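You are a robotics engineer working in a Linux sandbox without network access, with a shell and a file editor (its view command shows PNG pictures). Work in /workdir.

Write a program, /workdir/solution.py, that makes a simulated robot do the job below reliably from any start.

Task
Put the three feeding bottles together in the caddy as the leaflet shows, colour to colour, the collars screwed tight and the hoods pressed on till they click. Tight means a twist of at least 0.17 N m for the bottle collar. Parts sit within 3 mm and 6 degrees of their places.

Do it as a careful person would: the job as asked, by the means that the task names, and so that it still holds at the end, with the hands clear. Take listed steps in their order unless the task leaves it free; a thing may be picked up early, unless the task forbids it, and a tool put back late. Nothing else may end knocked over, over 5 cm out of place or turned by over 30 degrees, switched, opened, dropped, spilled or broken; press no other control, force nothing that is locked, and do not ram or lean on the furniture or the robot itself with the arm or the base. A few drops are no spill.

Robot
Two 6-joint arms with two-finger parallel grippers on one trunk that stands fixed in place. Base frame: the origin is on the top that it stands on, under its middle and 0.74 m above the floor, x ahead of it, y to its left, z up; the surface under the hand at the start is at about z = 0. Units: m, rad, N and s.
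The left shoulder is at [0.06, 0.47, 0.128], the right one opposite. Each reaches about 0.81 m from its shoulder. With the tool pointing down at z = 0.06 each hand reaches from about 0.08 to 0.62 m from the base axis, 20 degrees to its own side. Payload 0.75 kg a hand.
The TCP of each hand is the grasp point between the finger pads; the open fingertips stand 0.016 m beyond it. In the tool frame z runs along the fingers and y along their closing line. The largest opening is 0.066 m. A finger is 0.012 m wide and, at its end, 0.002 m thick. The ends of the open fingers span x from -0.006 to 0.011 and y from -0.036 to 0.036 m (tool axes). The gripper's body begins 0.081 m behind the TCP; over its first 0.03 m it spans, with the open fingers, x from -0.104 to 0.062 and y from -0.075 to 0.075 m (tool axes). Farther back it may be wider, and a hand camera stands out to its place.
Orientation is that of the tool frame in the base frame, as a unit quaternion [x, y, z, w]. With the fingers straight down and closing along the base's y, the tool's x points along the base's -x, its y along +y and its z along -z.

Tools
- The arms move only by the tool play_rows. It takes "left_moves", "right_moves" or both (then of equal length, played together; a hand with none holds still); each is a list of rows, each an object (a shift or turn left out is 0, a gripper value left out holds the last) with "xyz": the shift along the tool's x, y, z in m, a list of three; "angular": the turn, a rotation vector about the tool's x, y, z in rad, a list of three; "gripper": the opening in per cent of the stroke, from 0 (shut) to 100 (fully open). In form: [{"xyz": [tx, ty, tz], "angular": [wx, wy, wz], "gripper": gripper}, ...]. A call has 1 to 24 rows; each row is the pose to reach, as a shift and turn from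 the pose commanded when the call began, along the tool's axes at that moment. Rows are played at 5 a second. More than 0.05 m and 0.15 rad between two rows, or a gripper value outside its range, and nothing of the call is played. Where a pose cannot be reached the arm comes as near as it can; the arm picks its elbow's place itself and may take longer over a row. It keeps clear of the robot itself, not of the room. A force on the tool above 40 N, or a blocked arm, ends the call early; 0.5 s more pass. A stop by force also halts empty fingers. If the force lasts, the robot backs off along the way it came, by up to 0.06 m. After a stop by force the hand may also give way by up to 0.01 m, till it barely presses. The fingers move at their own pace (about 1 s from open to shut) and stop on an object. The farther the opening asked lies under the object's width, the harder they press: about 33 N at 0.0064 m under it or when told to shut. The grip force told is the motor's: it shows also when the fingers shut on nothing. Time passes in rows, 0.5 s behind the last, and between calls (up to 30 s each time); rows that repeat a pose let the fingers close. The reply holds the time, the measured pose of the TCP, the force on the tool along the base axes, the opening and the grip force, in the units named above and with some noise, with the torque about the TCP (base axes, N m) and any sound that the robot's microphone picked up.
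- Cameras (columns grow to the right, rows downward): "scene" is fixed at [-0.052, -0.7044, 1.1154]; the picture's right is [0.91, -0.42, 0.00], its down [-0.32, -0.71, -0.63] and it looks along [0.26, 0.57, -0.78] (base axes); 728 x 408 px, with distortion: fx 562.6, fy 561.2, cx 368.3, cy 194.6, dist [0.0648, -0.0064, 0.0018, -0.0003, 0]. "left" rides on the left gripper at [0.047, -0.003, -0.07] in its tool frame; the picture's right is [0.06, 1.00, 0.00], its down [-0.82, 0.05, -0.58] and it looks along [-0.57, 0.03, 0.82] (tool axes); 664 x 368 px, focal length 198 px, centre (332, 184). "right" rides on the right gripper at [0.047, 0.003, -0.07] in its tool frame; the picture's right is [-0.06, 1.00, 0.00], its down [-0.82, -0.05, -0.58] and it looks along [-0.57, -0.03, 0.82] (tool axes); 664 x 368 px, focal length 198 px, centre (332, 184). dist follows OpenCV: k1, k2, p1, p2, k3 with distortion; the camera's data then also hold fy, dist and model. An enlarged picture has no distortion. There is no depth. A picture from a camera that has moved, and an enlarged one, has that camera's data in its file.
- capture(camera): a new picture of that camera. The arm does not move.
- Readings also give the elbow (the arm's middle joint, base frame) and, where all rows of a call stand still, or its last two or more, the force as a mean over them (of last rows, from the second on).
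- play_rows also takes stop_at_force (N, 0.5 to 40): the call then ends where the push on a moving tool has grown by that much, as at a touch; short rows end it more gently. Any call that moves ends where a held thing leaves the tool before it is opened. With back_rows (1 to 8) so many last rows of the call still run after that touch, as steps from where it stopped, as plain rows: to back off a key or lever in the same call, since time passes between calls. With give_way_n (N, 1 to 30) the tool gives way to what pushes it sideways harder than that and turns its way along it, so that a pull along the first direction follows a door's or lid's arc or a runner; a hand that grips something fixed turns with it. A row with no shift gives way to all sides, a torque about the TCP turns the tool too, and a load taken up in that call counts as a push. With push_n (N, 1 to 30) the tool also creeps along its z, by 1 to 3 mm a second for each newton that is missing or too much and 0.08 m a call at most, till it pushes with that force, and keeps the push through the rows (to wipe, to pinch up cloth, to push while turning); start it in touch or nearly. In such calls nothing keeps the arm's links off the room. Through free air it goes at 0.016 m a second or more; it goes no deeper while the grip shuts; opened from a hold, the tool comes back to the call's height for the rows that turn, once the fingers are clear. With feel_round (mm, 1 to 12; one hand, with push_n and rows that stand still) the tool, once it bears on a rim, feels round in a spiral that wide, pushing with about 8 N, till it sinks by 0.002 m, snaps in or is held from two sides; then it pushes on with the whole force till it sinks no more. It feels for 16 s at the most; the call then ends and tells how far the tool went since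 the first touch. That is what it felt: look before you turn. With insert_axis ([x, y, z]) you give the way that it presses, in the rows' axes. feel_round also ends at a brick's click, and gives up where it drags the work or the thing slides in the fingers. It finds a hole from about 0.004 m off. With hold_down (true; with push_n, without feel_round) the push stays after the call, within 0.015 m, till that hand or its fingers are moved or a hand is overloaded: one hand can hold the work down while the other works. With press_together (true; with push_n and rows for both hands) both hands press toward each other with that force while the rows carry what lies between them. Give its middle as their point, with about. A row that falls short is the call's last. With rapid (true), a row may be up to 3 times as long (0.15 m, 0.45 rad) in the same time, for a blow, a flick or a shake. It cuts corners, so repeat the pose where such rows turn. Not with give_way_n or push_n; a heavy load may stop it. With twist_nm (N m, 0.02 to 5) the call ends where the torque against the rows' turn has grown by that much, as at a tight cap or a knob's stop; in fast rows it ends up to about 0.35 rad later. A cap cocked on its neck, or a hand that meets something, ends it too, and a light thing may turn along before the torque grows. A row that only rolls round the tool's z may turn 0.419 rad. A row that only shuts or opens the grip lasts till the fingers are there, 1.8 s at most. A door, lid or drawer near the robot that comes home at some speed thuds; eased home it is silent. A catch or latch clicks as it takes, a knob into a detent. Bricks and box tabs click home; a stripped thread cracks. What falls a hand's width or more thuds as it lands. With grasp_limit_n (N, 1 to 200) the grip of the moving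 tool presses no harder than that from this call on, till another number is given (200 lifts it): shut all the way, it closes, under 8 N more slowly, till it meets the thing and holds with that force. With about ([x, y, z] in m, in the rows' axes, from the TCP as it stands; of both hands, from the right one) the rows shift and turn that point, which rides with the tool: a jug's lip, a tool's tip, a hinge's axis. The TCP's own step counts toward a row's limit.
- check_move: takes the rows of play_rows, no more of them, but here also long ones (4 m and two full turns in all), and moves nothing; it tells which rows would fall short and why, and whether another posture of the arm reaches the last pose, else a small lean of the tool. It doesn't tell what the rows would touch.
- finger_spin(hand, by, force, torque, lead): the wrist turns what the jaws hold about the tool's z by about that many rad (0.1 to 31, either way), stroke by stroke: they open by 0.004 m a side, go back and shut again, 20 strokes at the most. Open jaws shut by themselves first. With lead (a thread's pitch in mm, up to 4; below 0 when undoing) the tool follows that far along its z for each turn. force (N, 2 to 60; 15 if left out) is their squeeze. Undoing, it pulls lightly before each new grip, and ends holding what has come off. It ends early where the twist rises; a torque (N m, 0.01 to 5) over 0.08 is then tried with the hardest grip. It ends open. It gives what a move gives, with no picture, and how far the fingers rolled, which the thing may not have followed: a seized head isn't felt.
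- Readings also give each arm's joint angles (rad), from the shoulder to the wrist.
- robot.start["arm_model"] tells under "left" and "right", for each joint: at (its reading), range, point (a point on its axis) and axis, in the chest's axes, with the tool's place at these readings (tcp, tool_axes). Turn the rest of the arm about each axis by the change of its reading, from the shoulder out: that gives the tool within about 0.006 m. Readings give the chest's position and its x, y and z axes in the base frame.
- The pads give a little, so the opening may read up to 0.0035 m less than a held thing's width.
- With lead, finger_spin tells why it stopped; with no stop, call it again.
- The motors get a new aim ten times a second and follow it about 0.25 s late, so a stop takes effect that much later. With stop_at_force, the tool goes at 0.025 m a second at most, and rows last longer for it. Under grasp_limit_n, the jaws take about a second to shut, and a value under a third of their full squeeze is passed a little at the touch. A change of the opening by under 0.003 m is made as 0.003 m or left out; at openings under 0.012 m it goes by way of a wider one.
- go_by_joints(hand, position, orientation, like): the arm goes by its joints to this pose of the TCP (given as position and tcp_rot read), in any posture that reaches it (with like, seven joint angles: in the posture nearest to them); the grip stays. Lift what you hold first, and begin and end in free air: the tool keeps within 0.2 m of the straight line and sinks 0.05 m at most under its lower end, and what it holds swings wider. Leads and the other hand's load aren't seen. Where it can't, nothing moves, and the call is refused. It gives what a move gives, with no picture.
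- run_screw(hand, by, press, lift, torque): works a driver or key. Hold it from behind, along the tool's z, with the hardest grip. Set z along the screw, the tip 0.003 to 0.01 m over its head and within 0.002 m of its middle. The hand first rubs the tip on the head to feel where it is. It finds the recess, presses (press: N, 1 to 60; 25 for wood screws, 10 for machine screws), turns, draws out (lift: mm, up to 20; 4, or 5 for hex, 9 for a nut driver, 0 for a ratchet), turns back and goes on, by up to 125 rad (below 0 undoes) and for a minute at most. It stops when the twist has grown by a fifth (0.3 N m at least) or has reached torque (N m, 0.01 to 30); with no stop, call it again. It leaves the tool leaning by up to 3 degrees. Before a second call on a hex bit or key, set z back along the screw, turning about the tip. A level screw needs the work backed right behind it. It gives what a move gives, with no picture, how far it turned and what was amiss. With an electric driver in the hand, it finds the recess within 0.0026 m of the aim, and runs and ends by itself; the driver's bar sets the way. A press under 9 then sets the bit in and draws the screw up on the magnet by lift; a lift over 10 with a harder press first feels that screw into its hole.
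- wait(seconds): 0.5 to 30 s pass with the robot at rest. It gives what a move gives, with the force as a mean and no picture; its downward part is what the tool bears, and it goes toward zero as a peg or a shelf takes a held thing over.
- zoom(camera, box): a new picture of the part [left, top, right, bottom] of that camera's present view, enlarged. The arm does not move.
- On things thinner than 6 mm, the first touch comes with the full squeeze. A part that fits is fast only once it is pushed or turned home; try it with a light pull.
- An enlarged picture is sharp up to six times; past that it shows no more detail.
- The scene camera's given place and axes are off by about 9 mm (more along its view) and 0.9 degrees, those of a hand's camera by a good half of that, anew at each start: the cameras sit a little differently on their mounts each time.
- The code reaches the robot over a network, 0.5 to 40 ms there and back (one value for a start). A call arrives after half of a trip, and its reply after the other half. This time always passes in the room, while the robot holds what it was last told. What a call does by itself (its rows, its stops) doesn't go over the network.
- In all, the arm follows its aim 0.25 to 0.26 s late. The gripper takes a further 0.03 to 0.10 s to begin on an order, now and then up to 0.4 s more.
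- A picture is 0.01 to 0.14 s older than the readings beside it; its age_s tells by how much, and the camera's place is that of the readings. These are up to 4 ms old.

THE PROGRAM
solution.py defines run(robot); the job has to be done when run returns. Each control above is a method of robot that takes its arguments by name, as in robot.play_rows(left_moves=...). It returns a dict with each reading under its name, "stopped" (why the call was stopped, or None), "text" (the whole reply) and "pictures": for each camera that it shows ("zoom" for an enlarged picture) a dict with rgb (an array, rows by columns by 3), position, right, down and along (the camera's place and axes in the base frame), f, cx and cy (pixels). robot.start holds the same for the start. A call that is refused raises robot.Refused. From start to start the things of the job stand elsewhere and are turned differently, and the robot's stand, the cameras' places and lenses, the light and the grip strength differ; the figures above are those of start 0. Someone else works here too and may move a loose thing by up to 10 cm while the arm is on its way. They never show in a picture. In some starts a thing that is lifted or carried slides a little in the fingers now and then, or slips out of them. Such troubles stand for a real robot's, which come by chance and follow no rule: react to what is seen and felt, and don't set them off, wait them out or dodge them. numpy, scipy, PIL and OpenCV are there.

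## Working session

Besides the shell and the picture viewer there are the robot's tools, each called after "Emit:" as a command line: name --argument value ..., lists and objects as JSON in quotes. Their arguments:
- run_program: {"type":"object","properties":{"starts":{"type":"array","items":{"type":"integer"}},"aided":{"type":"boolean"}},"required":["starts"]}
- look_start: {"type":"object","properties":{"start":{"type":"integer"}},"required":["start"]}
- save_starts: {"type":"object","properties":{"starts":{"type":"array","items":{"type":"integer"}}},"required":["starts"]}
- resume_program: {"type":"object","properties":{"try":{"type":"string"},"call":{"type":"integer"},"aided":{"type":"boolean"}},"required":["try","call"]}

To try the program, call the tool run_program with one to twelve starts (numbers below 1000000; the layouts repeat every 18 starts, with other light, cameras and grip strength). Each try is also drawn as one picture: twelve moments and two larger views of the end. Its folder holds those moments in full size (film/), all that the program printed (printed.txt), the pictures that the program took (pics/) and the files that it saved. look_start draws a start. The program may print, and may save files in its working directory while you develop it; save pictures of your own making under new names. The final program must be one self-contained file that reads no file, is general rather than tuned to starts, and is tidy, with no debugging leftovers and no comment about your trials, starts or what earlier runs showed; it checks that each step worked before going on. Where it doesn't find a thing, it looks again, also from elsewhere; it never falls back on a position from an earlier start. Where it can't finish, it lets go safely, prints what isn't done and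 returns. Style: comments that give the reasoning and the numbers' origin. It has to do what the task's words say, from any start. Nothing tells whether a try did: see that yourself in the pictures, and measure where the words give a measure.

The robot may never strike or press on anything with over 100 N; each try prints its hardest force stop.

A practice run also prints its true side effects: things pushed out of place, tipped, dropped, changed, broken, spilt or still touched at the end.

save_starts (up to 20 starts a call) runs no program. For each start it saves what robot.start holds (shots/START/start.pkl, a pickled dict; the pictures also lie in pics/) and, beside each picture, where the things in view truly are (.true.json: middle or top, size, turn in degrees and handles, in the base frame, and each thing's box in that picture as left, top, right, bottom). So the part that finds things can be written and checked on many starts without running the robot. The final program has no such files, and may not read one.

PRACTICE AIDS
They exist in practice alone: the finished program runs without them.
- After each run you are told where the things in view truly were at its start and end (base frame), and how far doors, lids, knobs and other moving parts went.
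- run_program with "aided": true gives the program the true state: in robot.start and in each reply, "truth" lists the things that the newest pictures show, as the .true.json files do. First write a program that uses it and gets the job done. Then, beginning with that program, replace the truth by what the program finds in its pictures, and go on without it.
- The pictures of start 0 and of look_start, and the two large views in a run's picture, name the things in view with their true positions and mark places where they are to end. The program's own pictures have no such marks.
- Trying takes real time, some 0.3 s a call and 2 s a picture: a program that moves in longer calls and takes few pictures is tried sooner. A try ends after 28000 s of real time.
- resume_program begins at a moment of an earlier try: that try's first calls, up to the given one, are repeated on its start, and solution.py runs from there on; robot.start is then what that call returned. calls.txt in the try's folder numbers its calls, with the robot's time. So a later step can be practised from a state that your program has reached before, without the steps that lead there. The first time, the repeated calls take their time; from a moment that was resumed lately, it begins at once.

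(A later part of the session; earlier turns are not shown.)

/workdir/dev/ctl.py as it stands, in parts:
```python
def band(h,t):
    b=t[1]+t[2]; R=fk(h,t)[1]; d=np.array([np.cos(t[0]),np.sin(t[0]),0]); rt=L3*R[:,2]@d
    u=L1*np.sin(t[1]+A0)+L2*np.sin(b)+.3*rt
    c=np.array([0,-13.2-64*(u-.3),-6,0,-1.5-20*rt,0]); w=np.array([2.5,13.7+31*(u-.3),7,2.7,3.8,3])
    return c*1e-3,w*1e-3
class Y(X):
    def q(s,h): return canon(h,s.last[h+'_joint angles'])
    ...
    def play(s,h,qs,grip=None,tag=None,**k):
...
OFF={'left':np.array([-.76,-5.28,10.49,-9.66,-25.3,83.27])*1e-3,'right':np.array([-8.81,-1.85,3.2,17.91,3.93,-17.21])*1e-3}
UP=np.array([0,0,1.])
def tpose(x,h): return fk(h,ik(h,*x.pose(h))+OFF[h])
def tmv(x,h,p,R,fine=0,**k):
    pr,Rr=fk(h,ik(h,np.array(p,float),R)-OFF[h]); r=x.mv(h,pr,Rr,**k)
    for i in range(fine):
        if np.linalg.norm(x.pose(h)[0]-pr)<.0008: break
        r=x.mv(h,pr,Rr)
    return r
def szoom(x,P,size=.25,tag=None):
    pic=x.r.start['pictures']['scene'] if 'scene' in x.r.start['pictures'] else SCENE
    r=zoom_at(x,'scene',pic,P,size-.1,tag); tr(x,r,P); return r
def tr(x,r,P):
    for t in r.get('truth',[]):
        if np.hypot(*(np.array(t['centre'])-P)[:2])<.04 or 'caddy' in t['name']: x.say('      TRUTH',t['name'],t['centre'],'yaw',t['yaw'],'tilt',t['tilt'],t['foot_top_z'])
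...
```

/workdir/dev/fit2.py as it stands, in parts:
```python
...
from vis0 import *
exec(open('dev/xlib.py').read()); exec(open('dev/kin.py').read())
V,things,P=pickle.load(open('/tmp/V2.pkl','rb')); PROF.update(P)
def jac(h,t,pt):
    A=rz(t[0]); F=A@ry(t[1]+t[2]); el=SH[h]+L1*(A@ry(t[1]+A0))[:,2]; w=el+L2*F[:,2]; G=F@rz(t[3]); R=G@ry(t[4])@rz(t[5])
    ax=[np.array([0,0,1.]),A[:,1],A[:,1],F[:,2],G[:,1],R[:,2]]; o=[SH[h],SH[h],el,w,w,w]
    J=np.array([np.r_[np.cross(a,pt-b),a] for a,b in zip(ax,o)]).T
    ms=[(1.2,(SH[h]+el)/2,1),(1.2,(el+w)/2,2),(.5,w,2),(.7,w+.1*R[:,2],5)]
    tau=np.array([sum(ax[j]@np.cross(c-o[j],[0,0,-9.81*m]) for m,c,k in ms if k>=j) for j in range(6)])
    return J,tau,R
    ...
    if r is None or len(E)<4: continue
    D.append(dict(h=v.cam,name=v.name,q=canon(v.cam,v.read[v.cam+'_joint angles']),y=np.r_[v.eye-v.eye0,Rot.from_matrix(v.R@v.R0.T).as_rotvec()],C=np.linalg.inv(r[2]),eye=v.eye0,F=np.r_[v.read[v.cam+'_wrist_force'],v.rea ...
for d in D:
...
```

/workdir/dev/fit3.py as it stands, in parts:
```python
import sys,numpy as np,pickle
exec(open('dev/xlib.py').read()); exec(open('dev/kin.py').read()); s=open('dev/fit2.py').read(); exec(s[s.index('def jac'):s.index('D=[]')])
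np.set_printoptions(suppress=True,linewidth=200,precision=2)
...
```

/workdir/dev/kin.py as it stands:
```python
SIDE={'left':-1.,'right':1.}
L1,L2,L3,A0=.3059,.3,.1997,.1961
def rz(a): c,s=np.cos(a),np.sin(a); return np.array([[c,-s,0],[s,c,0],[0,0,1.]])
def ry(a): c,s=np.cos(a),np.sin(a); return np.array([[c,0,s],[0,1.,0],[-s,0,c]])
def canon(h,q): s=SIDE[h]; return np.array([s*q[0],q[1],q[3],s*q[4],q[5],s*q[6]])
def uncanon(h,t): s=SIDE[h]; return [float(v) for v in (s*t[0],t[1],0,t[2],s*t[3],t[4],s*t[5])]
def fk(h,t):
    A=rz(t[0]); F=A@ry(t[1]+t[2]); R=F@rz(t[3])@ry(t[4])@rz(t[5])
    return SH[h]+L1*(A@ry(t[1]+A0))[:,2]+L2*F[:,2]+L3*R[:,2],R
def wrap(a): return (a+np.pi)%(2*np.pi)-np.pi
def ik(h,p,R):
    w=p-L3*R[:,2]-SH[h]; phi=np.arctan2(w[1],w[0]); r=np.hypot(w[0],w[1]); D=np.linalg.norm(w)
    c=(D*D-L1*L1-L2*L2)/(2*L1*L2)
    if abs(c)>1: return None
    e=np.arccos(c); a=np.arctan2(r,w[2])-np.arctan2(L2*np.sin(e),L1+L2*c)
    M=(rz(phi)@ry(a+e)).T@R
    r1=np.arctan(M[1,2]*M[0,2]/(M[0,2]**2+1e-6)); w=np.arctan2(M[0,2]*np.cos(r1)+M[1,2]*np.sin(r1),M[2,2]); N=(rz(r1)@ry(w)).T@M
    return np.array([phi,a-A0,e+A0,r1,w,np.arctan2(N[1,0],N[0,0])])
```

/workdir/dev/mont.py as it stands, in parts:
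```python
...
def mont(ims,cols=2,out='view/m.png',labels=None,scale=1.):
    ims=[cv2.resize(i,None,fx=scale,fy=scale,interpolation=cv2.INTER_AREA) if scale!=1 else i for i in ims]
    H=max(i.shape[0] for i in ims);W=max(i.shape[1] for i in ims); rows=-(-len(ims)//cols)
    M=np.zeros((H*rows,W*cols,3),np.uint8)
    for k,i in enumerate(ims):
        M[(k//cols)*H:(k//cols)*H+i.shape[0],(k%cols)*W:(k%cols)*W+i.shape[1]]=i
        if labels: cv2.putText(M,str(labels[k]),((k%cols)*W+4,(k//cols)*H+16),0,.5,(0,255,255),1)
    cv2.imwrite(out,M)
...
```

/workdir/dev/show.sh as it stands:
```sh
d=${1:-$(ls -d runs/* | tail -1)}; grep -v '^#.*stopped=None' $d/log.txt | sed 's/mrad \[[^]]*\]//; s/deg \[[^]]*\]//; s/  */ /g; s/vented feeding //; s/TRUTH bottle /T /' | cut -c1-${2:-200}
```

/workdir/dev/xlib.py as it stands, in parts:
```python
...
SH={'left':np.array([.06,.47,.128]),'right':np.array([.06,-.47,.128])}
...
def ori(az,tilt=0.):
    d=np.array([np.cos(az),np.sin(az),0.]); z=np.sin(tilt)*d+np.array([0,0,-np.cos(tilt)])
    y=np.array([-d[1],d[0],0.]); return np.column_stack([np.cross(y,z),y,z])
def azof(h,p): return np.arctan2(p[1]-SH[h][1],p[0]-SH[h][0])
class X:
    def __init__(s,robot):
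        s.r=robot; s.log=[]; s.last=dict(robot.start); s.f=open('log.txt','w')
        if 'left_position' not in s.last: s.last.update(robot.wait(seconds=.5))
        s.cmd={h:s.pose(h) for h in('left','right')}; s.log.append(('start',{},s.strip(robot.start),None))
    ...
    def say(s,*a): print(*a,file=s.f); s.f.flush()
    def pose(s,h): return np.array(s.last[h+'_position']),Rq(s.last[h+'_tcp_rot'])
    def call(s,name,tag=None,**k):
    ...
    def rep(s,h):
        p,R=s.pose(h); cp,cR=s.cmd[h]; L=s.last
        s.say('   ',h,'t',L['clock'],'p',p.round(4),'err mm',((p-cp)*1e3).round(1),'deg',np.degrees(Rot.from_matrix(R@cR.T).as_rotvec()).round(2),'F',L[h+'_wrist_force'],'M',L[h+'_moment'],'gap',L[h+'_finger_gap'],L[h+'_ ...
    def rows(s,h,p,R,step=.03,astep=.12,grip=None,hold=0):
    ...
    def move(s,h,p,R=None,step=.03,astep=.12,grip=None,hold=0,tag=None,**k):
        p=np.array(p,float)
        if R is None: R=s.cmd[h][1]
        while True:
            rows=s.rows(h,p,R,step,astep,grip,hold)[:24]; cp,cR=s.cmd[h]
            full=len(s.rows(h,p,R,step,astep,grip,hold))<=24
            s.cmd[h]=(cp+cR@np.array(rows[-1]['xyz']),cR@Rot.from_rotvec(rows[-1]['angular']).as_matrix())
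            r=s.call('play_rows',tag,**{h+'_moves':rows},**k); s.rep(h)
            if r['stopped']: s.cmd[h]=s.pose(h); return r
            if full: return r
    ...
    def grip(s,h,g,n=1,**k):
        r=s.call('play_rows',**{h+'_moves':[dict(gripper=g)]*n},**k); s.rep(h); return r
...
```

```bash
cd /workdir && cat > dev/fit4.py <<'EOF'
import sys,numpy as np,pickle,glob
exec(open('dev/xlib.py').read()); exec(open('dev/kin.py').read()); s=open('dev/fit2.py').read(); exec(s[s.index('def jac'):s.index('D=[]')])
np.set_printoptions(suppress=True,linewidth=200,precision=3)
for pat in sys.argv[1:]:
  for h in('left','right'):
    E=[];T=[];G=[]
    for f in glob.glob(f'runs/{pat}/log.pkl'):
        for e in pickle.load(open(f,'rb')):
            if e[0]!='play_rows' or h+'_moves' not in e[1] or e[2]['stopped'] or 'push_n' in e[1]: continue
            r=e[2]; q=canon(h,r[h+'_joint angles']); qc=ik(h,*e[5][h])
            if qc is None: continue
            J,tau,R=jac(h,q,np.array(r[h+'_position'])); E.append(wrap(qc-q)); T.append(-J.T@np.r_[r[h+'_wrist_force'],r[h+'_moment']]); G.append(tau)
    if len(E)<10: continue
    E,T,G=map(np.array,(E,T,G)); print(pat,h,len(E))
    for j in range(6):
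        A=np.c_[E[:,j],G[:,j],np.ones(len(E))]; x=np.linalg.lstsq(A,T[:,j],rcond=None)[0]; print('  j',j,'K,g,c',x,'res',(T[:,j]-A@x).std().round(3),'Tstd',T[:,j].std().round(3),'Erange',E[:,j].min().round(4),E[:,j].max().round(4))
EOF
python3 dev/fit4.py '00[3-8]_start0' '004_start1' '004_start2'
```

```text
00[3-8]_start0 left 218
  j 0 K,g,c [23.625  0.     0.017] res 0.361 Tstd 0.379 Erange -0.0394 0.0108
  j 1 K,g,c [41.529 -0.062  1.178] res 2.273 Tstd 2.451 Erange -0.0511 0.1965
  j 2 K,g,c [230.642  -0.525   3.933] res 2.658 Tstd 3.93 Erange -0.035 0.0887
  j 3 K,g,c [ 0.098 -2.15  -0.006] res 0.183 Tstd 0.184 Erange -0.0177 0.598
  j 4 K,g,c [-4.764 -0.029  0.164] res 2.047 Tstd 2.05 Erange -0.2963 0.0192
  j 5 K,g,c [0.169 0.    0.001] res 0.049 Tstd 0.049 Erange -0.5888 0.0199
00[3-8]_start0 right 130
  j 0 K,g,c [27.818  0.    -0.04 ] res 0.35 Tstd 0.364 Erange -0.0099 0.0143
  j 1 K,g,c [32.52  -0.012  0.188] res 1.394 Tstd 1.485 Erange -0.0503 0.0254
  j 2 K,g,c [303.325  -0.238   2.451] res 2.011 Tstd 3.093 Erange -0.0254 0.0166
  j 3 K,g,c [ 2.574 -2.46  -0.015] res 0.153 Tstd 0.157 Erange -0.044 0.0102
  j 4 K,g,c [-61.911  -0.491  -0.188] res 1.857 Tstd 1.89 Erange -0.0294 0.0119
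  j 5 K,g,c [ 1.217  0.    -0.005] res 0.04 Tstd 0.041 Erange -0.017 0.047
004_start1 left 90
  j 0 K,g,c [77.583  0.    -0.023] res 0.292 Tstd 0.393 Erange -0.0072 0.0088
  j 1 K,g,c [44.749  0.074 -0.126] res 1.772 Tstd 1.874 Erange -0.0482 0.0028
  j 2 K,g,c [353.351   0.069   1.115] res 1.89 Tstd 3.611 Erange -0.0242 0.0102
  j 3 K,g,c [14.674 -1.348 -0.001] res 0.152 Tstd 0.166 Erange -0.0081 0.009
  j 4 K,g,c [42.964  0.254  0.017] res 2.116 Tstd 2.126 Erange -0.0129 0.0089
  j 5 K,g,c [4.382 0.    0.002] res 0.042 Tstd 0.047 Erange -0.0124 0.0091
004_start1 right 90
  j 0 K,g,c [72.896  0.     0.008] res 0.289 Tstd 0.354 Erange -0.0063 0.005
  j 1 K,g,c [47.529  0.05  -0.165] res 1.674 Tstd 1.79 Erange -0.0502 0.0058
  j 2 K,g,c [368.572  -2.747  16.912] res 1.997 Tstd 3.403 Erange -0.0217 0.011
  j 3 K,g,c [ 9.869 -1.757  0.012] res 0.131 Tstd 0.139 Erange -0.0083 0.0102
  j 4 K,g,c [24.453 -1.624  0.258] res 1.987 Tstd 2.009 Erange -0.0172 0.0073
  j 5 K,g,c [3.542 0.    0.001] res 0.035 Tstd 0.038 Erange -0.0125 0.0119
004_start2 left 90
  j 0 K,g,c [96.018  0.     0.007] res 0.285 Tstd 0.384 Erange -0.0064 0.006
  j 1 K,g,c [58.839  0.121 -0.244] res 1.381 Tstd 1.596 Erange -0.0501 0.0066
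  j 2 K,g,c [326.208  -0.129   2.646] res 1.825 Tstd 2.875 Erange -0.0279 0.0061
  j 3 K,g,c [ 6.13  -3.04   0.003] res 0.162 Tstd 0.168 Erange -0.0083 0.013
  j 4 K,g,c [43.648 -0.009  0.265] res 1.728 Tstd 1.739 Erange -0.0127 0.0064
  j 5 K,g,c [2.81  0.    0.004] res 0.041 Tstd 0.043 Erange -0.0138 0.0116
004_start2 right 90
  j 0 K,g,c [61.35   0.     0.022] res 0.259 Tstd 0.317 Erange -0.0073 0.0057
  j 1 K,g,c [42.94   0.078 -0.37 ] res 1.746 Tstd 1.845 Erange -0.0467 0.0023
  j 2 K,g,c [369.457   0.389   0.413] res 1.962 Tstd 3.587 Erange -0.024 0.0076
  j 3 K,g,c [17.682 -1.679 -0.007] res 0.137 Tstd 0.16 Erange -0.0083 0.009
  j 4 K,g,c [-31.296  -1.693   0.274] res 2.057 Tstd 2.077 Erange -0.0142 0.0085
  j 5 K,g,c [ 3.372 -0.     0.002] res 0.044 Tstd 0.046 Erange -0.009 0.0092
```

```bash
cd /workdir && tail -3 runs/008_start0/calls.txt | cut -c1-200; python3 - <<'EOF'
import pickle,numpy as np
exec(open('dev/xlib.py').read()); exec(open('dev/kin.py').read())
L=pickle.load(open('runs/008_start0/log.pkl','rb'))
e=L[-1]; print(len(L)); 
for h in('left','right'): print(h,repr(ik(h,*e[5][h]).round(5)), canon(h,e[6][h+'_joint angles']))
EOF
cat > dev/e6.py <<'EOF'
def pushq(h,q,F):
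    t=q; d=np.array([np.cos(t[0]),np.sin(t[0]),0]); r=(fk(h,t)[0]-SH[h])@d; re=L1*np.sin(t[1]+A0); rw=re+L2*np.sin(t[1]+t[2])
    return np.array([0,r/350,(r-re)/350,0,(r-rw)/50,0])*F
def exp(x,robot):
    h='left'; G=np.array([.3562,.2185,0])
    x.cmd[h]=fk(h,QC)
    def look():
        r=x.call('zoom',camera=h,box=[200,60,464,206]); x.say('     ',[(t['name'].split()[-1],t['centre'],t['yaw'],t['tilt']) for t in r['truth'] if np.hypot(*(np.array(t['centre'])-G)[:2])<.04 and t['name'].split()[-1] in('bottle','collar','caddy')])
    def roll(a,n,**k):
        r=x.call('play_rows',left_moves=[dict(angular=[0,0,a*i/n]) for i in range(1,n+1)],**k); x.cmd[h]=(x.cmd[h][0],x.cmd[h][1]@rz(a)); x.rep(h); x.say('   J7',x.q(h)[5]); return r
    q0=ik(h,*x.pose(h))
    def push(F,dz=0):
        qc=ik(h,*x.cmd[h]); p,R=fk(h,q0); q=ik(h,p+UP*dz,R); c,b=band(h,q); q=q+c+pushq(h,q,F)+(b*[0,1,1,0,0,0] if F>0 else b*[0,-1,-1,0,0,0]); q[5]=qc[5]
        x.play(h,[qc+(q-qc)*f for f in(.25,.5,.75,1,1)]); x.rep(h)
    push(20); look(); roll(2.,6); look()
    for s in range(4):
        push(0,-.001*s); x.grip(h,95); roll(-4,10); x.grip(h,0); push(20+3*s,-.001*s); look()
        for i in range(4):
            roll(1.,4); look()
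            if x.last['left_moment'][2]>.45: return
EOF
```

```text
85 99.6 s play_rows
86 99.6 s capture
87 99.7 s zoom
88
left array([-0.70222,  0.151  ,  1.72536,  0.00966,  1.27865, -0.08327]) [-0.702  0.154  1.716  0.009  1.29  -0.082]
right array([-0.3025 , -0.19424,  1.69984,  0.0027 ,  1.62579, -0.003  ]) [-0.302 -0.183  1.702  0.     1.625 -0.005]
```

```bash
cd /workdir && echo 'QC=np.array([-0.70222,  0.151  ,  1.72536,  0.00966,  1.27865, -0.08327])' >> dev/e6.py && cat dev/xlib.py dev/kin.py dev/ctl.py dev/e6.py > solution.py
```

```text
(no output)
```

Emit:
resume_program --try "008_start0" --call 87 --aided true

```text
start 0: the program ran to its end; ended at 158 s after 60 calls; force stops 0; side effects: feed collar is still touched; picture: runs/011_start0/film.png
truly, at the start (base frame, m): bottle caddy middle [0.355, 0.124, 0.017], turned -91.0 degrees; vented feeding bottle middle [0.299, 0.473, 0.056], turned 53.0 degrees; bottle vent middle [0.303, 0.569, 0.016], turned -146.0 degrees; bottle teat middle [0.259, 0.317, 0.019], turned 61.0 degrees; vented feeding bottle middle [0.132, 0.209, 0.056], turned -174.0 degrees; bottle vent middle [0.533, 0.414, 0.016], turned 44.0 degrees; bottle teat middle [0.45, 0.142, 0.019], turned 94.0 degrees; vented feeding bottle middle [0.233, 0.213, 0.056], turned 45.0 degrees; bottle vent middle [0.475, 0.33, 0.016], turned 27.0 degrees; bottle teat middle [0.441, -0.225, 0.019], turned -172.0 degrees; bottle collar middle [0.23, 0.004, 0.013], turned 131.0 degrees; bottle hood middle [0.529, 0.072, 0.025], turned -20.0 degrees; bottle collar middle [0.535, -0.15, 0.013], turned 141.0 degrees; bottle hood middle [0.341, -0.204, 0.025], turned 63.0 degrees; bottle collar middle [0.511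, -0.242, 0.013], turned 114.0 degrees; bottle hood middle [0.356, -0.328, 0.025], turned -66.0 degrees
truly, at the end (base frame, m): bottle caddy middle [0.355, 0.123, 0.017], turned -91.0 degrees; vented feeding bottle middle [0.356, 0.219, 0.061], turned -105.0 degrees; bottle vent middle [0.303, 0.569, 0.016], turned -146.0 degrees; bottle teat middle [0.355, 0.219, 0.143], turned -50.0 degrees; vented feeding bottle middle [0.132, 0.209, 0.056], turned -174.0 degrees; bottle vent middle [0.533, 0.414, 0.016], turned 44.0 degrees; bottle teat middle [0.45, 0.142, 0.019], turned 94.0 degrees; vented feeding bottle middle [0.233, 0.213, 0.056], turned 45.0 degrees; bottle teat middle [0.441, -0.225, 0.019], turned -172.0 degrees; bottle collar middle [0.356, 0.22, 0.118], turned -136.0 degrees; bottle hood middle [0.529, 0.072, 0.025], turned -20.0 degrees; bottle collar middle [0.535, -0.15, 0.013], turned 141.0 degrees; bottle hood middle [0.341, -0.204, 0.025], turned 63.0 degrees; bottle collar middle [0.511, -0.242, 0.013], turned 114.0 degrees; bottle hood middle [0.356, -0.328, 0.025], turned -66.0 degrees; bottle leaflet middle [0.707, 0.18, 0.133], turned -91.0 degrees
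```

```bash
cd /workdir && sh dev/show.sh "" 260 | tr -d "'" | paste -sd' ' | sed 's/ left t/\nt/g; s/  */ /g' | cut -c1-260
```

```text
t 101.2 p [0.3576 0.2211 0.1266] err mm [ 3.6 -3.1 12.1] F [5.2, -4.5, 20.5] M [-0.06, -0.04, -0.01] gap 0.0499 32.6 [(bottle, [0.356, 0.218, 0.061], 12.0, 0), (collar, [0.356, 0.218, 0.122], 160.0, 0)] 
t 103.0 p [0.3565 0.2218 0.1253] err mm [ 2.5 -2.4 10.8] F [-1.6, -0.1, 16.1] M [-0.15, -0.06, 0.08] gap 0.0497 32.3 J7 1.906 [(bottle, [0.356, 0.219, 0.061], 11.0, 0), (collar, [0.356, 0.219, 0.121], 46.0, 0)] 
t 104.6 p [0.3582 0.2212 0.1274] err mm [ -2.1 2.4 -17.1] F [-2.8, 3.2, -6.5] M [-0.04, 0.1, 0.0] gap 0.0497 32.6 
t 105.5 p [0.3586 0.2202 0.1286] err mm [ -1.7 1.4 -15.9] F [-2.2, 2.2, -6.8] M [0.01, -0.2, -0.01] gap 0.0626 0.0 
t 108.1 p [0.3596 0.2196 0.1289] err mm [ -0.7 0.8 -15.6] F [10.1, -8.5, 0.5] M [0.22, 0.16, -0.03] gap 0.0626 0.1 J7 -2.072 
t 109.5 p [0.3596 0.2195 0.1291] err mm [ -0.7 0.7 -15.4] F [7.6, -6.8, 0.2] M [-0.03, 0.03, 0.04] gap 0.0509 32.4 
t 111.1 p [0.358 0.2204 0.1277] err mm [ 4. -3.8 13.2] F [8.5, -8.0, 25.9] M [0.25, 0.15, 0.04] gap 0.0509 33.1 [(bottle, [0.357, 0.219, 0.061], 10.0, 0), (collar, [0.357, 0.219, 0.121], 44.0, 0)] 
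t 112.5 p [0.357 0.2208 0.1268] err mm [ 3. -3.4 12.3] F [-0.3, 0.3, 18.5] M [-0.35, -0.21, 0.06] gap 0.0509 32.8 J7 -1.096 [(bottle, [0.358, 0.218, 0.061], 9.0, 0), (collar, [0.358, 0.218, 0.121], -12.0, 0)] 
t 114.0 p [0.3572 0.2217 0.1265] err mm [ 3.2 -2.5 12. ] F [-0.8, 0.3, 17.3] M [-0.31, -0.32, 0.05] gap 0.0509 32.3 J7 -0.091 [(bottle, [0.357, 0.218, 0.061], 9.0, 0), (collar, [0.357, 0.218, 0.12], -70.0, 1)] 
t 115.3 p [0.3575 0.2234 0.1259] err mm [ 3.5 -0.8 11.4] F [-1.1, 2.5, 17.0] M [0.05, 0.07, 0.1] gap 0.0509 32.9 J7 0.906 [(bottle, [0.357, 0.218, 0.061], 8.0, 1), (collar, [0.356, 0.218, 0.12], -127.0, 1)] 
t 116.7 p [0.3578 0.2231 0.1254] err mm [ 3.8 -1.1 10.9] F [1.9, -0.9, 17.7] M [0.13, 0.19, 0.1] gap 0.0509 32.4 J7 1.906 [(bottle, [0.356, 0.219, 0.061], 6.0, 1), (collar, [0.355, 0.219, 0.12], 176.0, 1)] 
t 118.3 p [0.358 0.2225 0.1262] err mm [ -2.3 3.7 -17.3] F [-1.9, 2.6, -3.1] M [-0.08, -0.29, 0.01] gap 0.0509 32.9 
t 119.2 p [0.3579 0.222 0.1267] err mm [ -2.4 3.2 -16.8] F [-1.3, 1.1, -7.0] M [0.07, -0.13, -0.01] gap 0.0629 0.1 
t 121.8 p [0.3594 0.221 0.1285] err mm [ -0.9 2.2 -15. ] F [5.3, -3.5, -2.0] M [0.18, 0.2, -0.02] gap 0.0629 0.1 J7 -2.072 
t 123.2 p [0.3594 0.2206 0.1288] err mm [ -0.9 1.8 -14.7] F [3.8, -0.9, 0.5] M [-0.18, -0.06, 0.01] gap 0.0499 33.1 
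t 124.8 p [0.3579 0.2204 0.1277] err mm [ 4.5 -4.3 16.1] F [6.0, -5.3, 29.6] M [0.23, 0.16, -0.03] gap 0.0497 31.9 [(bottle, [0.357, 0.217, 0.061], 7.0, 0), (collar, [0.357, 0.217, 0.119], 176.0, 0)] 
t 126.1 p [0.3573 0.2207 0.1271] err mm [ 3.9 -4. 15.5] F [3.6, -2.9, 22.2] M [-0.42, -0.21, 0.1] gap 0.0494 32.3 J7 -1.094 [(bottle, [0.356, 0.218, 0.061], 6.0, 0), (collar, [0.356, 0.217, 0.119], 120.0, 0)] 
t 127.5 p [0.3569 0.2209 0.1267] err mm [ 3.5 -3.8 15.1] F [5.9, -5.6, 26.2] M [-0.07, 0.35, 0.09] gap 0.0494 31.9 J7 -0.094 [(bottle, [0.356, 0.218, 0.061], 6.0, 1), (collar, [0.356, 0.218, 0.119], 63.0, 1)] 
t 128.9 p [0.3567 0.2213 0.1259] err mm [ 3.3 -3.4 14.3] F [5.3, -4.0, 24.4] M [-0.1, 0.22, 0.12] gap 0.0494 31.7 J7 0.904 [(bottle, [0.356, 0.218, 0.061], 5.0, 1), (collar, [0.355, 0.218, 0.118], 6.0, 1)] 
t 130.3 p [0.3569 0.2217 0.1252] err mm [ 3.5 -3. 13.6] F [0.7, -1.2, 20.6] M [0.26, 0.04, 0.33] gap 0.0494 31.4 J7 1.89 [(bottle, [0.356, 0.218, 0.061], -24.0, 0), (collar, [0.356, 0.219, 0.118], -50.0, 1)] 
t 131.9 p [0.3583 0.2213 0.1275] err mm [ -2.1 2.5 -15. ] F [-5.3, 4.8, -1.6] M [-0.15, -0.03, 0.04] gap 0.0494 31.8 
t 132.8 p [0.3586 0.2205 0.1278] err mm [ -1.8 1.7 -14.7] F [-0.4, -1.1, -4.3] M [0.27, 0.17, -0.01] gap 0.0624 0.1 
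t 135.4 p [0.3591 0.2205 0.1287] err mm [ -1.3 1.7 -13.8] F [-2.3, 1.2, -6.0] M [-0.11, -0.29, 0.02] gap 0.0624 0.0 J7 -2.065 
t 136.8 p [0.3591 0.2203 0.1291] err mm [ -1.3 1.5 -13.4] F [0.7, -0.6, -0.2] M [-0.06, 0.04, 0.03] gap 0.0504 32.2 
t 138.3 p [0.358 0.2211 0.1265] err mm [ 5.2 -4.1 17.8] F [5.9, -5.1, 24.6] M [0.0, 0.17, 0.12] gap 0.0502 32.1 [(bottle, [0.357, 0.218, 0.061], -26.0, 1), (collar, [0.357, 0.219, 0.118], -52.0, 1)] 
t 139.7 p [0.3571 0.2211 0.1253] err mm [ 4.3 -4.1 16.6] F [1.6, -1.3, 23.4] M [-0.22, -0.08, 0.43] gap 0.0502 31.6 J7 -1.112 [(bottle, [0.357, 0.218, 0.061], -76.0, 0), (collar, [0.357, 0.218, 0.118], -108.0, 0)] 
t 141.1 p [0.357 0.2217 0.1249] err mm [ 4.2 -3.5 16.2] F [-3.9, 3.6, 20.0] M [-0.31, -0.26, 0.39] gap 0.0502 31.7 J7 -0.112 [(bottle, [0.357, 0.218, 0.061], -134.0, 0), (collar, [0.356, 0.218, 0.118], -165.0, 0)] 
t 142.6 p [0.3578 0.2233 0.1239] err mm [ 5. -1.9 15.2] F [1.9, -0.3, 23.5] M [0.0, 0.19, 0.34] gap 0.0502 32.1 J7 0.894 [(bottle, [0.357, 0.218, 0.061], 169.0, 1), (collar, [0.357, 0.219, 0.118], 137.0, 1)] 
t 144.0 p [0.3588 0.2229 0.1234] err mm [ 6. -2.3 14.7] F [1.0, -1.0, 22.0] M [0.0, -0.08, 0.36] gap 0.0502 31.6 J7 1.887 [(bottle, [0.357, 0.218, 0.061], 112.0, 0), (collar, [0.357, 0.219, 0.118], 81.0, 0)] 
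t 145.6 p [0.3586 0.222 0.1239] err mm [ -1.8 3.3 -17.6] F [-1.8, 2.7, -1.5] M [-0.05, -0.05, 0.03] gap 0.0502 32.2 
t 146.5 p [0.3584 0.2215 0.1242] err mm [ -2. 2.8 -17.3] F [5.2, -3.3, -3.0] M [0.3, 0.16, -0.01] gap 0.0631 0.0 
t 149.2 p [0.3587 0.2207 0.1262] err mm [ -1.7 2. -15.3] F [2.3, -2.0, -4.8] M [0.02, -0.1, -0.02] gap 0.0631 0.1 J7 -2.068 
t 150.6 p [0.3592 0.2209 0.1266] err mm [ -1.2 2.2 -14.9] F [5.8, -4.6, -0.4] M [0.13, 0.28, 0.02] gap 0.0506 32.7 
t 152.1 p [0.3581 0.2216 0.1248] err mm [ 5.9 -4.1 19. ] F [6.9, -3.8, 26.6] M [0.06, 0.27, -0.05] gap 0.0506 32.9 [(bottle, [0.357, 0.218, 0.061], 111.0, 0), (collar, [0.357, 0.218, 0.118], 80.0, 0)] 
t 153.7 p [0.3569 0.2215 0.12 ] err mm [ 4.7 -4.2 14.2] F [0.3, -1.3, 18.4] M [-0.28, -0.12, 0.23] gap 0.0492 28.1 J7 -1.098 [(bottle, [0.356, 0.218, 0.061], 64.0, 1), (collar, [0.356, 0.219, 0.118], 33.0, 1)] 
t 155.2 p [0.3568 0.2225 0.1195] err mm [ 4.6 -3.2 13.7] F [5.1, -5.6, 20.4] M [0.16, 0.02, 0.34] gap 0.0492 28.0 J7 -0.105 [(bottle, [0.356, 0.219, 0.061], 8.0, 1), (collar, [0.356, 0.219, 0.118], -23.0, 1)] 
t 156.6 p [0.3574 0.2232 0.119 ] err mm [ 5.2 -2.5 13.2] F [5.0, -4.4, 20.3] M [0.24, -0.05, 0.35] gap 0.0492 28.3 J7 0.89 [(bottle, [0.356, 0.219, 0.061], -48.0, 1), (collar, [0.356, 0.22, 0.118], -79.0, 1)] 
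t 158.2 p [0.3572 0.2227 0.1181] err mm [ 5. -3. 12.3] F [6.5, -6.1, 21.7] M [0.02, -0.16, 0.28] gap 0.0494 28.4 J7 1.895 [(bottle, [0.356, 0.219, 0.061], -105.0, 1), (collar, [0.356, 0.22, 0.118], -136.0, 1)]
```

```bash
cd /workdir && grep -n "" runs/011_start0/calls.txt | sed -n '112,125p' | cut -c1-100; python3 - <<'EOF'
import pickle,numpy as np
exec(open('dev/xlib.py').read()); exec(open('dev/kin.py').read())
L=pickle.load(open('runs/011_start0/log.pkl','rb'))
for i,e in enumerate(L[28:38],28): print(i,e[0],e[2].get('clock'),e[2].get('left_finger_gap'),ik('left',*e[5]['left']).round(5).tolist())
print(L[33][2]['text'])
EOF
```

```text
112:112 126.1 s play_rows
113:113 126.2 s zoom
114:114 127.5 s play_rows
115:115 127.6 s zoom
116:116 128.9 s play_rows
117:117 128.9 s zoom
118:118 130.3 s play_rows
119:119 130.3 s zoom
120:120 131.9 s play_rows
121:121 132.8 s play_rows
122:122 135.4 s play_rows
123:123 136.8 s play_rows
124:124 138.3 s play_rows
125:125 138.4 s zoom
28 zoom None None [-0.70136, 0.17841, 1.73839, 0.00986, 1.28324, -0.08327]
29 play_rows 128.9 0.0494 [-0.70136, 0.17841, 1.73839, 0.00986, 1.28324, -0.08327]
30 zoom None None [-0.70136, 0.17841, 1.73839, 0.00986, 1.28324, 0.91673]
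31 play_rows 130.3 0.0494 [-0.70136, 0.17841, 1.73839, 0.00986, 1.28324, 0.91673]
32 zoom None None [-0.70136, 0.17841, 1.73839, 0.00986, 1.28324, 1.91673]
33 play_rows 131.9 0.0494 [-0.70136, 0.1209, 1.70797, 0.00987, 1.28185, 1.91673]
34 play_rows 132.8 0.0624 [-0.70136, 0.1209, 1.70797, 0.00987, 1.28185, 1.91673]
35 play_rows 135.4 0.0624 [-0.70136, 0.1209, 1.70797, 0.00987, 1.28185, 1.91673]
36 play_rows 136.8 0.0504 [-0.70136, 0.1209, 1.70797, 0.00987, 1.28185, -2.08327]
37 play_rows 138.3 0.0502 [-0.70136, 0.18272, 1.74294, 0.00987, 1.27988, -2.08327]
clock: 131.9
left_position: [0.3583, 0.2213, 0.1275]
left_tcp_rot: [0.966, 0.257, 0.001, -0.008]
left_wrist_force: [-5.3, 4.8, -1.6]
left_moment: [-0.15, -0.03, 0.04]
left_finger_gap: 0.0494
left_grasp_force: 31.8
left_joint angles: [0.702, 0.152, 0.0, 1.717, -0.012, 1.285, -1.918]
left_elbow: [0.14, 0.4029, 0.4161]
right_position: [0.3491, -0.5598, 0.2495]
right_tcp_rot: [0.148, 0.989, 0.0, -0.001]
right_wrist_force: [-0.5, 0.1, 0.1]
right_moment: [0.0, 0.05, -0.03]
right_finger_gap: 0.066
right_grasp_force: 0.0
right_joint angles: [-0.302, -0.183, 0.0, 1.702, 0.0, 1.625, -0.007]
right_elbow: [0.0639, -0.4709, 0.4339]
left joints allow a turn about the tool's z of: [1.047, -4.887]
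chest position: [-0.0, -0.0002, 0.128]
chest axes: [[1.0, 0.0, 0.0], [0.0, 1.0, 0.0], [0.0, 0.0, 1.0]]
```

```bash
cd /workdir && cat > dev/e7.py <<'EOF'
QC=np.array([-0.70136, 0.1209, 1.70797, 0.00987, 1.28185, 1.91673])
def pushq(h,q,F):
    t=q; d=np.array([np.cos(t[0]),np.sin(t[0]),0]); r=(fk(h,t)[0]-SH[h])@d; re=L1*np.sin(t[1]+A0); rw=re+L2*np.sin(t[1]+t[2])
    return np.array([0,r/350,(r-re)/350,0,(r-rw)/100,0])*F
def exp(x,robot):
    h='left'; G=np.array([.356,.2185,0]); x.cmd[h]=fk(h,QC)
    tmv(x,h,G+UP*.21,x.pose(h)[1]); tmv(x,h,G+UP*.21,ori(azof(h,G),.3)); x.call('capture',camera=h,tag='collar done')
    S=np.array([.529,.072,0]); Rs=ori(azof(h,S),.3); Rd=ori(azof(h,G),.3)
    tmv(x,h,S+UP*.12,Rs,grip=100); x.call('capture',camera=h,tag='hood above');tmv(x,h,S+UP*.07,Rs); x.call('capture',camera=h,tag='hood above'); tmv(x,h,S+UP*.023,Rs,fine=1); x.call('capture',camera=h,tag='hood pre')
    x.grip(h,0); x.call('capture',camera=h,tag='hood held'); zg=tpose(x,h)[0][2]; o=Rs.T@(S+UP*zg-tpose(x,h)[0]); o[1]=0
    tmv(x,h,S+UP*.12,Rs); tmv(x,h,(S+G)/2+UP*.2,Rs); tmv(x,h,G+UP*.2,Rd); r=x.call('capture',camera=h,tag='hood over'); tr(x,r,G); D=G-Rd@o
    for z in(.15,.135,.128): 
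        x.say('  foot to',z); tmv(x,h,D+UP*(z+zg),Rd,v=.015,fine=1); r=x.call('capture',camera=h,tag='hood near'); tr(x,r,G)
    q0=ik(h,*fk(h,ik(h,D+UP*(.1205+zg),Rd)-OFF[h])); c,b=band(h,q0)
    for F in(0,5,10,15,20,25,30):
        x.say(' push',F); q=q0+c+b*[0,1,1,0,0,0]+pushq(h,q0,F); x.play(h,[q]*3); x.rep(h); r=x.call('zoom',camera=h,box=[200,60,464,206],tag='press'); tr(x,r,G)
    x.play(h,[q0+c]*3); x.grip(h,100); tmv(x,h,G+UP*.22,Rd); r=x.call('capture',camera=h,tag='hood done'); tr(x,r,G); szoom(x,G+UP*.1)
EOF
cat dev/xlib.py dev/kin.py dev/ctl.py dev/e7.py > solution.py
```

```text
(no output)
```

Emit:
resume_program --try "011_start0" --call 121 --aided true

```text
start 0: the program ran to its end; ended at 175 s after 45 calls; force stops 0; side effects: none; picture: runs/012_start0/film.png
truly, at the start (base frame, m): bottle caddy middle [0.355, 0.124, 0.017], turned -91.0 degrees; vented feeding bottle middle [0.299, 0.473, 0.056], turned 53.0 degrees; bottle vent middle [0.303, 0.569, 0.016], turned -146.0 degrees; bottle teat middle [0.259, 0.317, 0.019], turned 61.0 degrees; vented feeding bottle middle [0.132, 0.209, 0.056], turned -174.0 degrees; bottle vent middle [0.533, 0.414, 0.016], turned 44.0 degrees; bottle teat middle [0.45, 0.142, 0.019], turned 94.0 degrees; vented feeding bottle middle [0.233, 0.213, 0.056], turned 45.0 degrees; bottle vent middle [0.475, 0.33, 0.016], turned 27.0 degrees; bottle teat middle [0.441, -0.225, 0.019], turned -172.0 degrees; bottle collar middle [0.23, 0.004, 0.013], turned 131.0 degrees; bottle hood middle [0.529, 0.072, 0.025], turned -20.0 degrees; bottle collar middle [0.535, -0.15, 0.013], turned 141.0 degrees; bottle hood middle [0.341, -0.204, 0.025], turned 63.0 degrees; bottle collar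 middle [0.511, -0.242, 0.013], turned 114.0 degrees; bottle hood middle [0.356, -0.328, 0.025], turned -66.0 degrees
truly, at the end (base frame, m): bottle caddy middle [0.356, 0.123, 0.017], turned -91.0 degrees; vented feeding bottle middle [0.357, 0.218, 0.061], turned -25.0 degrees; bottle vent middle [0.303, 0.569, 0.016], turned -146.0 degrees; vented feeding bottle middle [0.132, 0.209, 0.056], turned -174.0 degrees; bottle vent middle [0.533, 0.414, 0.016], turned 44.0 degrees; bottle teat middle [0.45, 0.142, 0.019], turned 94.0 degrees; vented feeding bottle middle [0.233, 0.213, 0.056], turned 45.0 degrees; bottle teat middle [0.441, -0.225, 0.019], turned -172.0 degrees; bottle collar middle [0.357, 0.218, 0.118], turned -51.0 degrees; bottle hood middle [0.357, 0.218, 0.145], turned -21.0 degrees; bottle collar middle [0.535, -0.15, 0.013], turned 141.0 degrees; bottle hood middle [0.341, -0.204, 0.025], turned 63.0 degrees; bottle collar middle [0.511, -0.242, 0.013], turned 114.0 degrees; bottle hood middle [0.356, -0.328, 0.025], turned -66.0 degrees; bottle leaflet middle [0.707, 0.18, 0.133], turned -91.0 degrees
```

```bash
cd /workdir && sh dev/show.sh "" 200 | tr -d "'" | grep -v 'caddy\|teat\|vent'
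```

```text
 left t 134.4 p [0.3559 0.2211 0.2088] err mm [ 0.3 -0.7 -2.4] F [-0.4, 1.9, -9.6] gap 0.0624 0.0 
 left t 141.1 p [0.357 0.2214 0.211 ] err mm [ 1.2 -0. 0.8] F [11.9, -8.5, 4.6] gap 0.0624 0.0 
 left t 144.1 p [0.5252 0.0766 0.1166] err mm [-3. 0.8 -2.5] F [-23.7, 19.9, -6.5] gap 0.066 0.1 
 left t 145.5 p [0.5293 0.074 0.0706] err mm [ 1. -1.5 1.5] F [4.4, -4.7, 6.2] gap 0.066 0.1 
 left t 146.9 p [0.5292 0.0747 0.0233] err mm [ 0.8 -0.7 1.3] F [4.8, -4.6, 5.6] gap 0.066 0.1 
 left t 147.8 p [0.5293 0.0747 0.022 ] err mm [ 0.9 -0.7 0. ] F [6.1, -5.7, -0.7] gap 0.066 0.1 
 left t 149.5 p [0.5282 0.0756 0.0189] err mm [ -3.1 2.8 -22. ] F [13.0, -11.3, -0.8] M [0.02, 0.13, -0.01] gap 0.0454 32.0
 left t 151.3 p [0.528 0.077 0.1132] err mm [-0.2 1.2 -5.9] F [-19.7, 16.9, -6.5] gap 0.0454 32.1 
 left t 153.7 p [0.4412 0.1485 0.1998] err mm [-0.9 0. 0.1] F [15.3, -13.0, 3.7] gap 0.0454 31.4 
 left t 155.4 p [0.3574 0.221 0.2007] err mm [ 1.6 -0.4 0.5] F [11.7, -9.1, 4.5] gap 0.0454 32.0 
 T [0.358, 0.218, 0.061] yaw -25.0 tilt 0 [0.005, 0.117]
 T collar [0.358, 0.218, 0.118] yaw -51.0 tilt 0 [0.105, 0.131]
 T hood [0.357, 0.217, 0.207] yaw -20.0 tilt 0 [0.182, 0.231]
 foot to 0.15
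 left t 157.5 p [0.3568 0.2207 0.1701] err mm [ 1.2 -0.7 0. ] F [3.0, -2.3, 5.2] gap 0.0504 33.3 
 left t 158.4 p [0.3564 0.2208 0.1701] err mm [ 0.8 -0.6 0. ] F [10.0, -10.1, 1.7] gap 0.0509 32.6 
 T [0.358, 0.218, 0.061] yaw -25.0 tilt 0 [0.005, 0.117]
 T collar [0.358, 0.218, 0.118] yaw -51.0 tilt 0 [0.105, 0.131]
 T hood [0.356, 0.217, 0.176] yaw -21.0 tilt 0 [0.151, 0.201]
 foot to 0.135
 left t 159.6 p [0.3564 0.2213 0.1563] err mm [ 0.7 -0. 1.2] F [1.9, -2.1, 6.4] gap 0.0509 32.9 
 left t 160.6 p [0.3568 0.2218 0.156 ] err mm [1.1 0.5 0.9] F [4.9, -2.0, 2.4] gap 0.0509 33.0 
 T [0.358, 0.218, 0.061] yaw -25.0 tilt 0 [0.005, 0.117]
 T collar [0.358, 0.218, 0.118] yaw -51.0 tilt 0 [0.105, 0.131]
 T hood [0.357, 0.218, 0.162] yaw -20.0 tilt 0 [0.137, 0.187]
 foot to 0.128
 left t 161.5 p [0.3558 0.2214 0.1491] err mm [0.1 0.1 1.1] F [2.4, -0.6, 6.6] gap 0.0509 32.8 
 left t 162.5 p [0.3559 0.2215 0.1476] err mm [ 0.2 0.2 -0.4] F [0.0, -0.6, 5.7] gap 0.0509 32.9 
 T [0.357, 0.218, 0.061] yaw -25.0 tilt 0 [0.005, 0.117]
 T collar [0.357, 0.218, 0.118] yaw -51.0 tilt 0 [0.105, 0.131]
 T hood [0.356, 0.217, 0.153] yaw -20.0 tilt 0 [0.129, 0.178]
 push 0
 left t 163.7 p [0.3559 0.2216 0.1415] err mm [0.1 0.5 0.8] F [1.3, -3.0, 6.8] M [0.15, 0.28, 0.04] gap 0.0509 32.7
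 T [0.357, 0.218, 0.061] yaw -25.0 tilt 1 [0.005, 0.118]
 T collar [0.356, 0.218, 0.118] yaw -51.0 tilt 1 [0.105, 0.132]
 T hood [0.356, 0.218, 0.147] yaw -20.0 tilt 0 [0.123, 0.172]
 push 5
 left t 164.8 p [0.3564 0.222 0.1402] err mm [ 2. -0.3 3.4] F [-0.4, -1.6, 7.4] M [0.11, -0.08, 0.0] gap 0.0509 32.8
 T [0.357, 0.218, 0.061] yaw -25.0 tilt 0 [0.005, 0.117]
 T collar [0.357, 0.218, 0.118] yaw -51.0 tilt 0 [0.105, 0.131]
 T hood [0.357, 0.218, 0.146] yaw -20.0 tilt 0 [0.121, 0.171]
 push 10
 left t 166.0 p [0.3565 0.2223 0.1399] err mm [ 3.6 -1.3 7. ] F [-2.2, 2.5, 9.7] M [-0.32, -0.39, -0.03] gap 0.0509 33.2
 T [0.357, 0.218, 0.061] yaw -25.0 tilt 0 [0.005, 0.117]
 T collar [0.357, 0.218, 0.118] yaw -51.0 tilt 0 [0.105, 0.131]
 T hood [0.357, 0.218, 0.146] yaw -20.0 tilt 0 [0.121, 0.17]
 push 15
 left t 167.2 p [0.3564 0.2224 0.1397] err mm [ 5. -2.4 10.6] F [5.0, -3.8, 17.6] M [0.02, -0.07, -0.03] gap 0.0509 33.0
 T [0.357, 0.218, 0.061] yaw -25.0 tilt 0 [0.005, 0.117]
 T collar [0.357, 0.218, 0.118] yaw -51.0 tilt 0 [0.105, 0.131]
 T hood [0.356, 0.218, 0.145] yaw -20.0 tilt 0 [0.121, 0.17]
 push 20
 left t 168.4 p [0.3561 0.2225 0.1395] err mm [ 6.2 -3.6 14.2] F [1.5, -3.0, 19.7] M [0.03, -0.13, 0.02] gap 0.0509 32.4
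 T [0.357, 0.218, 0.061] yaw -25.0 tilt 0 [0.005, 0.117]
 T collar [0.357, 0.218, 0.118] yaw -51.0 tilt 0 [0.105, 0.131]
 T hood [0.356, 0.218, 0.145] yaw -20.0 tilt 0 [0.121, 0.17]
 push 25
 TEXT [heard: snap]
 left t 169.6 p [0.3556 0.2229 0.1382] err mm [ 7.2 -4.6 16.7] F [1.6, -0.2, 19.2] M [-0.31, -0.44, -0.03] gap 0.0509 32.4
 T [0.356, 0.219, 0.061] yaw -25.0 tilt 1 [0.004, 0.117]
 T collar [0.356, 0.219, 0.118] yaw -51.0 tilt 1 [0.104, 0.131]
 T hood [0.356, 0.219, 0.144] yaw -21.0 tilt 1 [0.119, 0.169]
 push 30
 left t 170.8 p [0.3552 0.2232 0.1377] err mm [ 8.4 -5.6 19.9] F [8.1, -6.8, 25.8] M [-0.22, -0.34, -0.03] gap 0.0509 32.9
 T [0.356, 0.219, 0.061] yaw -25.0 tilt 1 [0.004, 0.117]
 T collar [0.356, 0.219, 0.118] yaw -51.0 tilt 1 [0.104, 0.131]
 T hood [0.355, 0.219, 0.144] yaw -21.0 tilt 1 [0.12, 0.169]
 left t 172.9 p [0.3553 0.223 0.1385] err mm [ -1.9 3. -10.5] F [-4.4, 3.4, -4.4] M [0.02, -0.09, 0.0] gap 0.0658 0.1
 left t 174.4 p [0.3559 0.2213 0.2195] err mm [ 0.2 -0.2 -0.8] F [0.0, 0.8, -8.1] gap 0.0658 0.1 
 T [0.357, 0.218, 0.061] yaw -25.0 tilt 0 [0.005, 0.117]
 T collar [0.357, 0.218, 0.118] yaw -51.0 tilt 0 [0.105, 0.131]
 T hood [0.357, 0.218, 0.145] yaw -21.0 tilt 0 [0.12, 0.169]
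 T [0.357, 0.218, 0.061] yaw -25.0 tilt 0 [0.005, 0.117]
 T collar [0.357, 0.218, 0.118] yaw -51.0 tilt 0 [0.105, 0.131]
 T hood [0.357, 0.218, 0.145] yaw -21.0 tilt 0 [0.12, 0.169]
```

```bash
cd /workdir && cat > dev/lp.py <<'EOF'
import sys,pickle,numpy as np,cv2
sys.path.insert(0,'dev'); from mont import mont
L=pickle.load(open(f'runs/{sys.argv[1]}/log.pkl','rb')); ims=[];lb=[]
for i,e in enumerate(L):
    if e[3] and any(k in str(e[4]) for k in sys.argv[3:]):
        for p in e[3].values(): ims.append(np.clip(p['rgb'][...,::-1]*1.2,0,255).astype(np.uint8)); lb.append(f'{i} {e[4]}')
mont(ims,int(sys.argv[2]),labels=lb,scale=.8)
EOF
python3 dev/lp.py 008_start0 3 held over near
```

```text
(no output)
```

View /workdir/view/m.png

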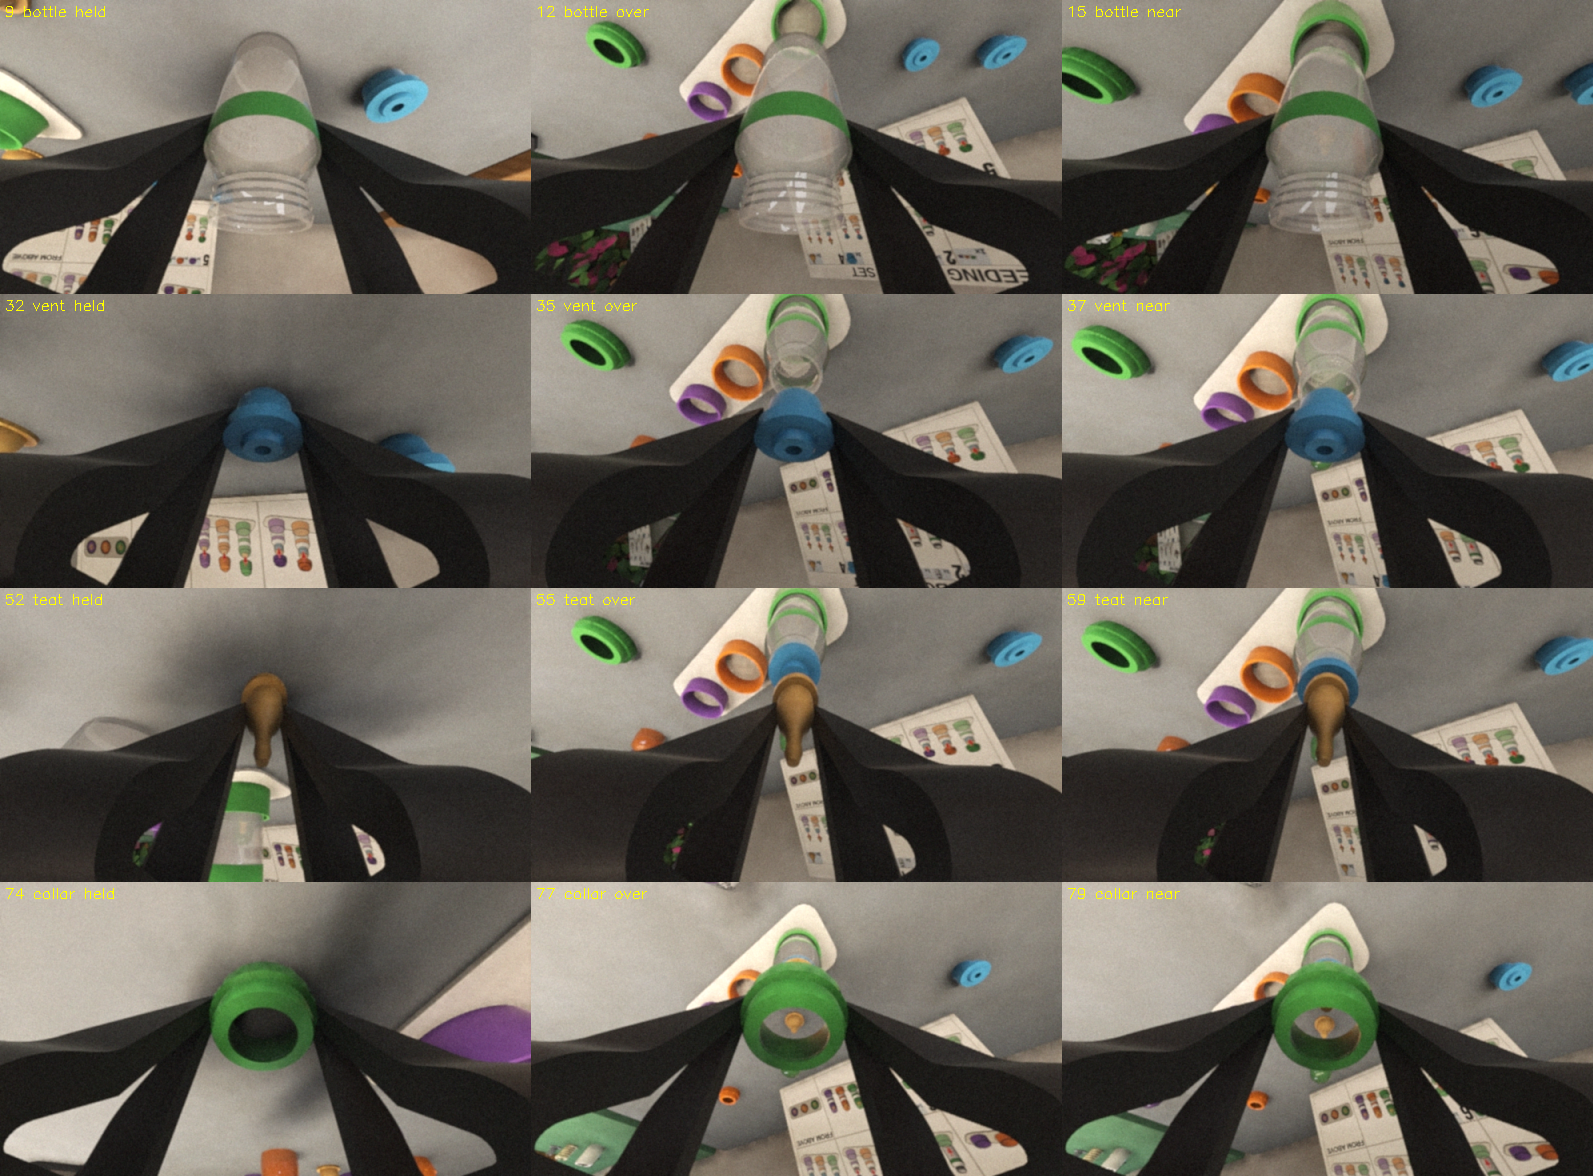

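```bash
cd /workdir && python3 dev/lp.py 012_start0 3 hood && python3 - <<'EOF'
import pickle,numpy as np
T=pickle.load(open('truth18.pkl','rb')); print(type(T)); 
t=T[0]; print(t if not isinstance(t,(list,dict)) else (list(t.items())[:2] if isinstance(t,dict) else t[:2]))
EOF
```

```text
<class 'dict'>
[{'name': 'bottle caddy', 'centre': [0.355, 0.124, 0.017], 'size': [0.29, 0.094, 0.034], 'yaw': -91.0, 'tilt': 0, 'foot_top_z': [0.0, 0.034], 'box': [424, 66, 662, 144]}, {'name': 'vented feeding bottle', 'centre': [0.299, 0.473, 0.056], 'size': [0.052, 0.052, 0.112], 'yaw': 53.0, 'tilt': 0, 'foot_top_z': [0.0, 0.112]}]
```

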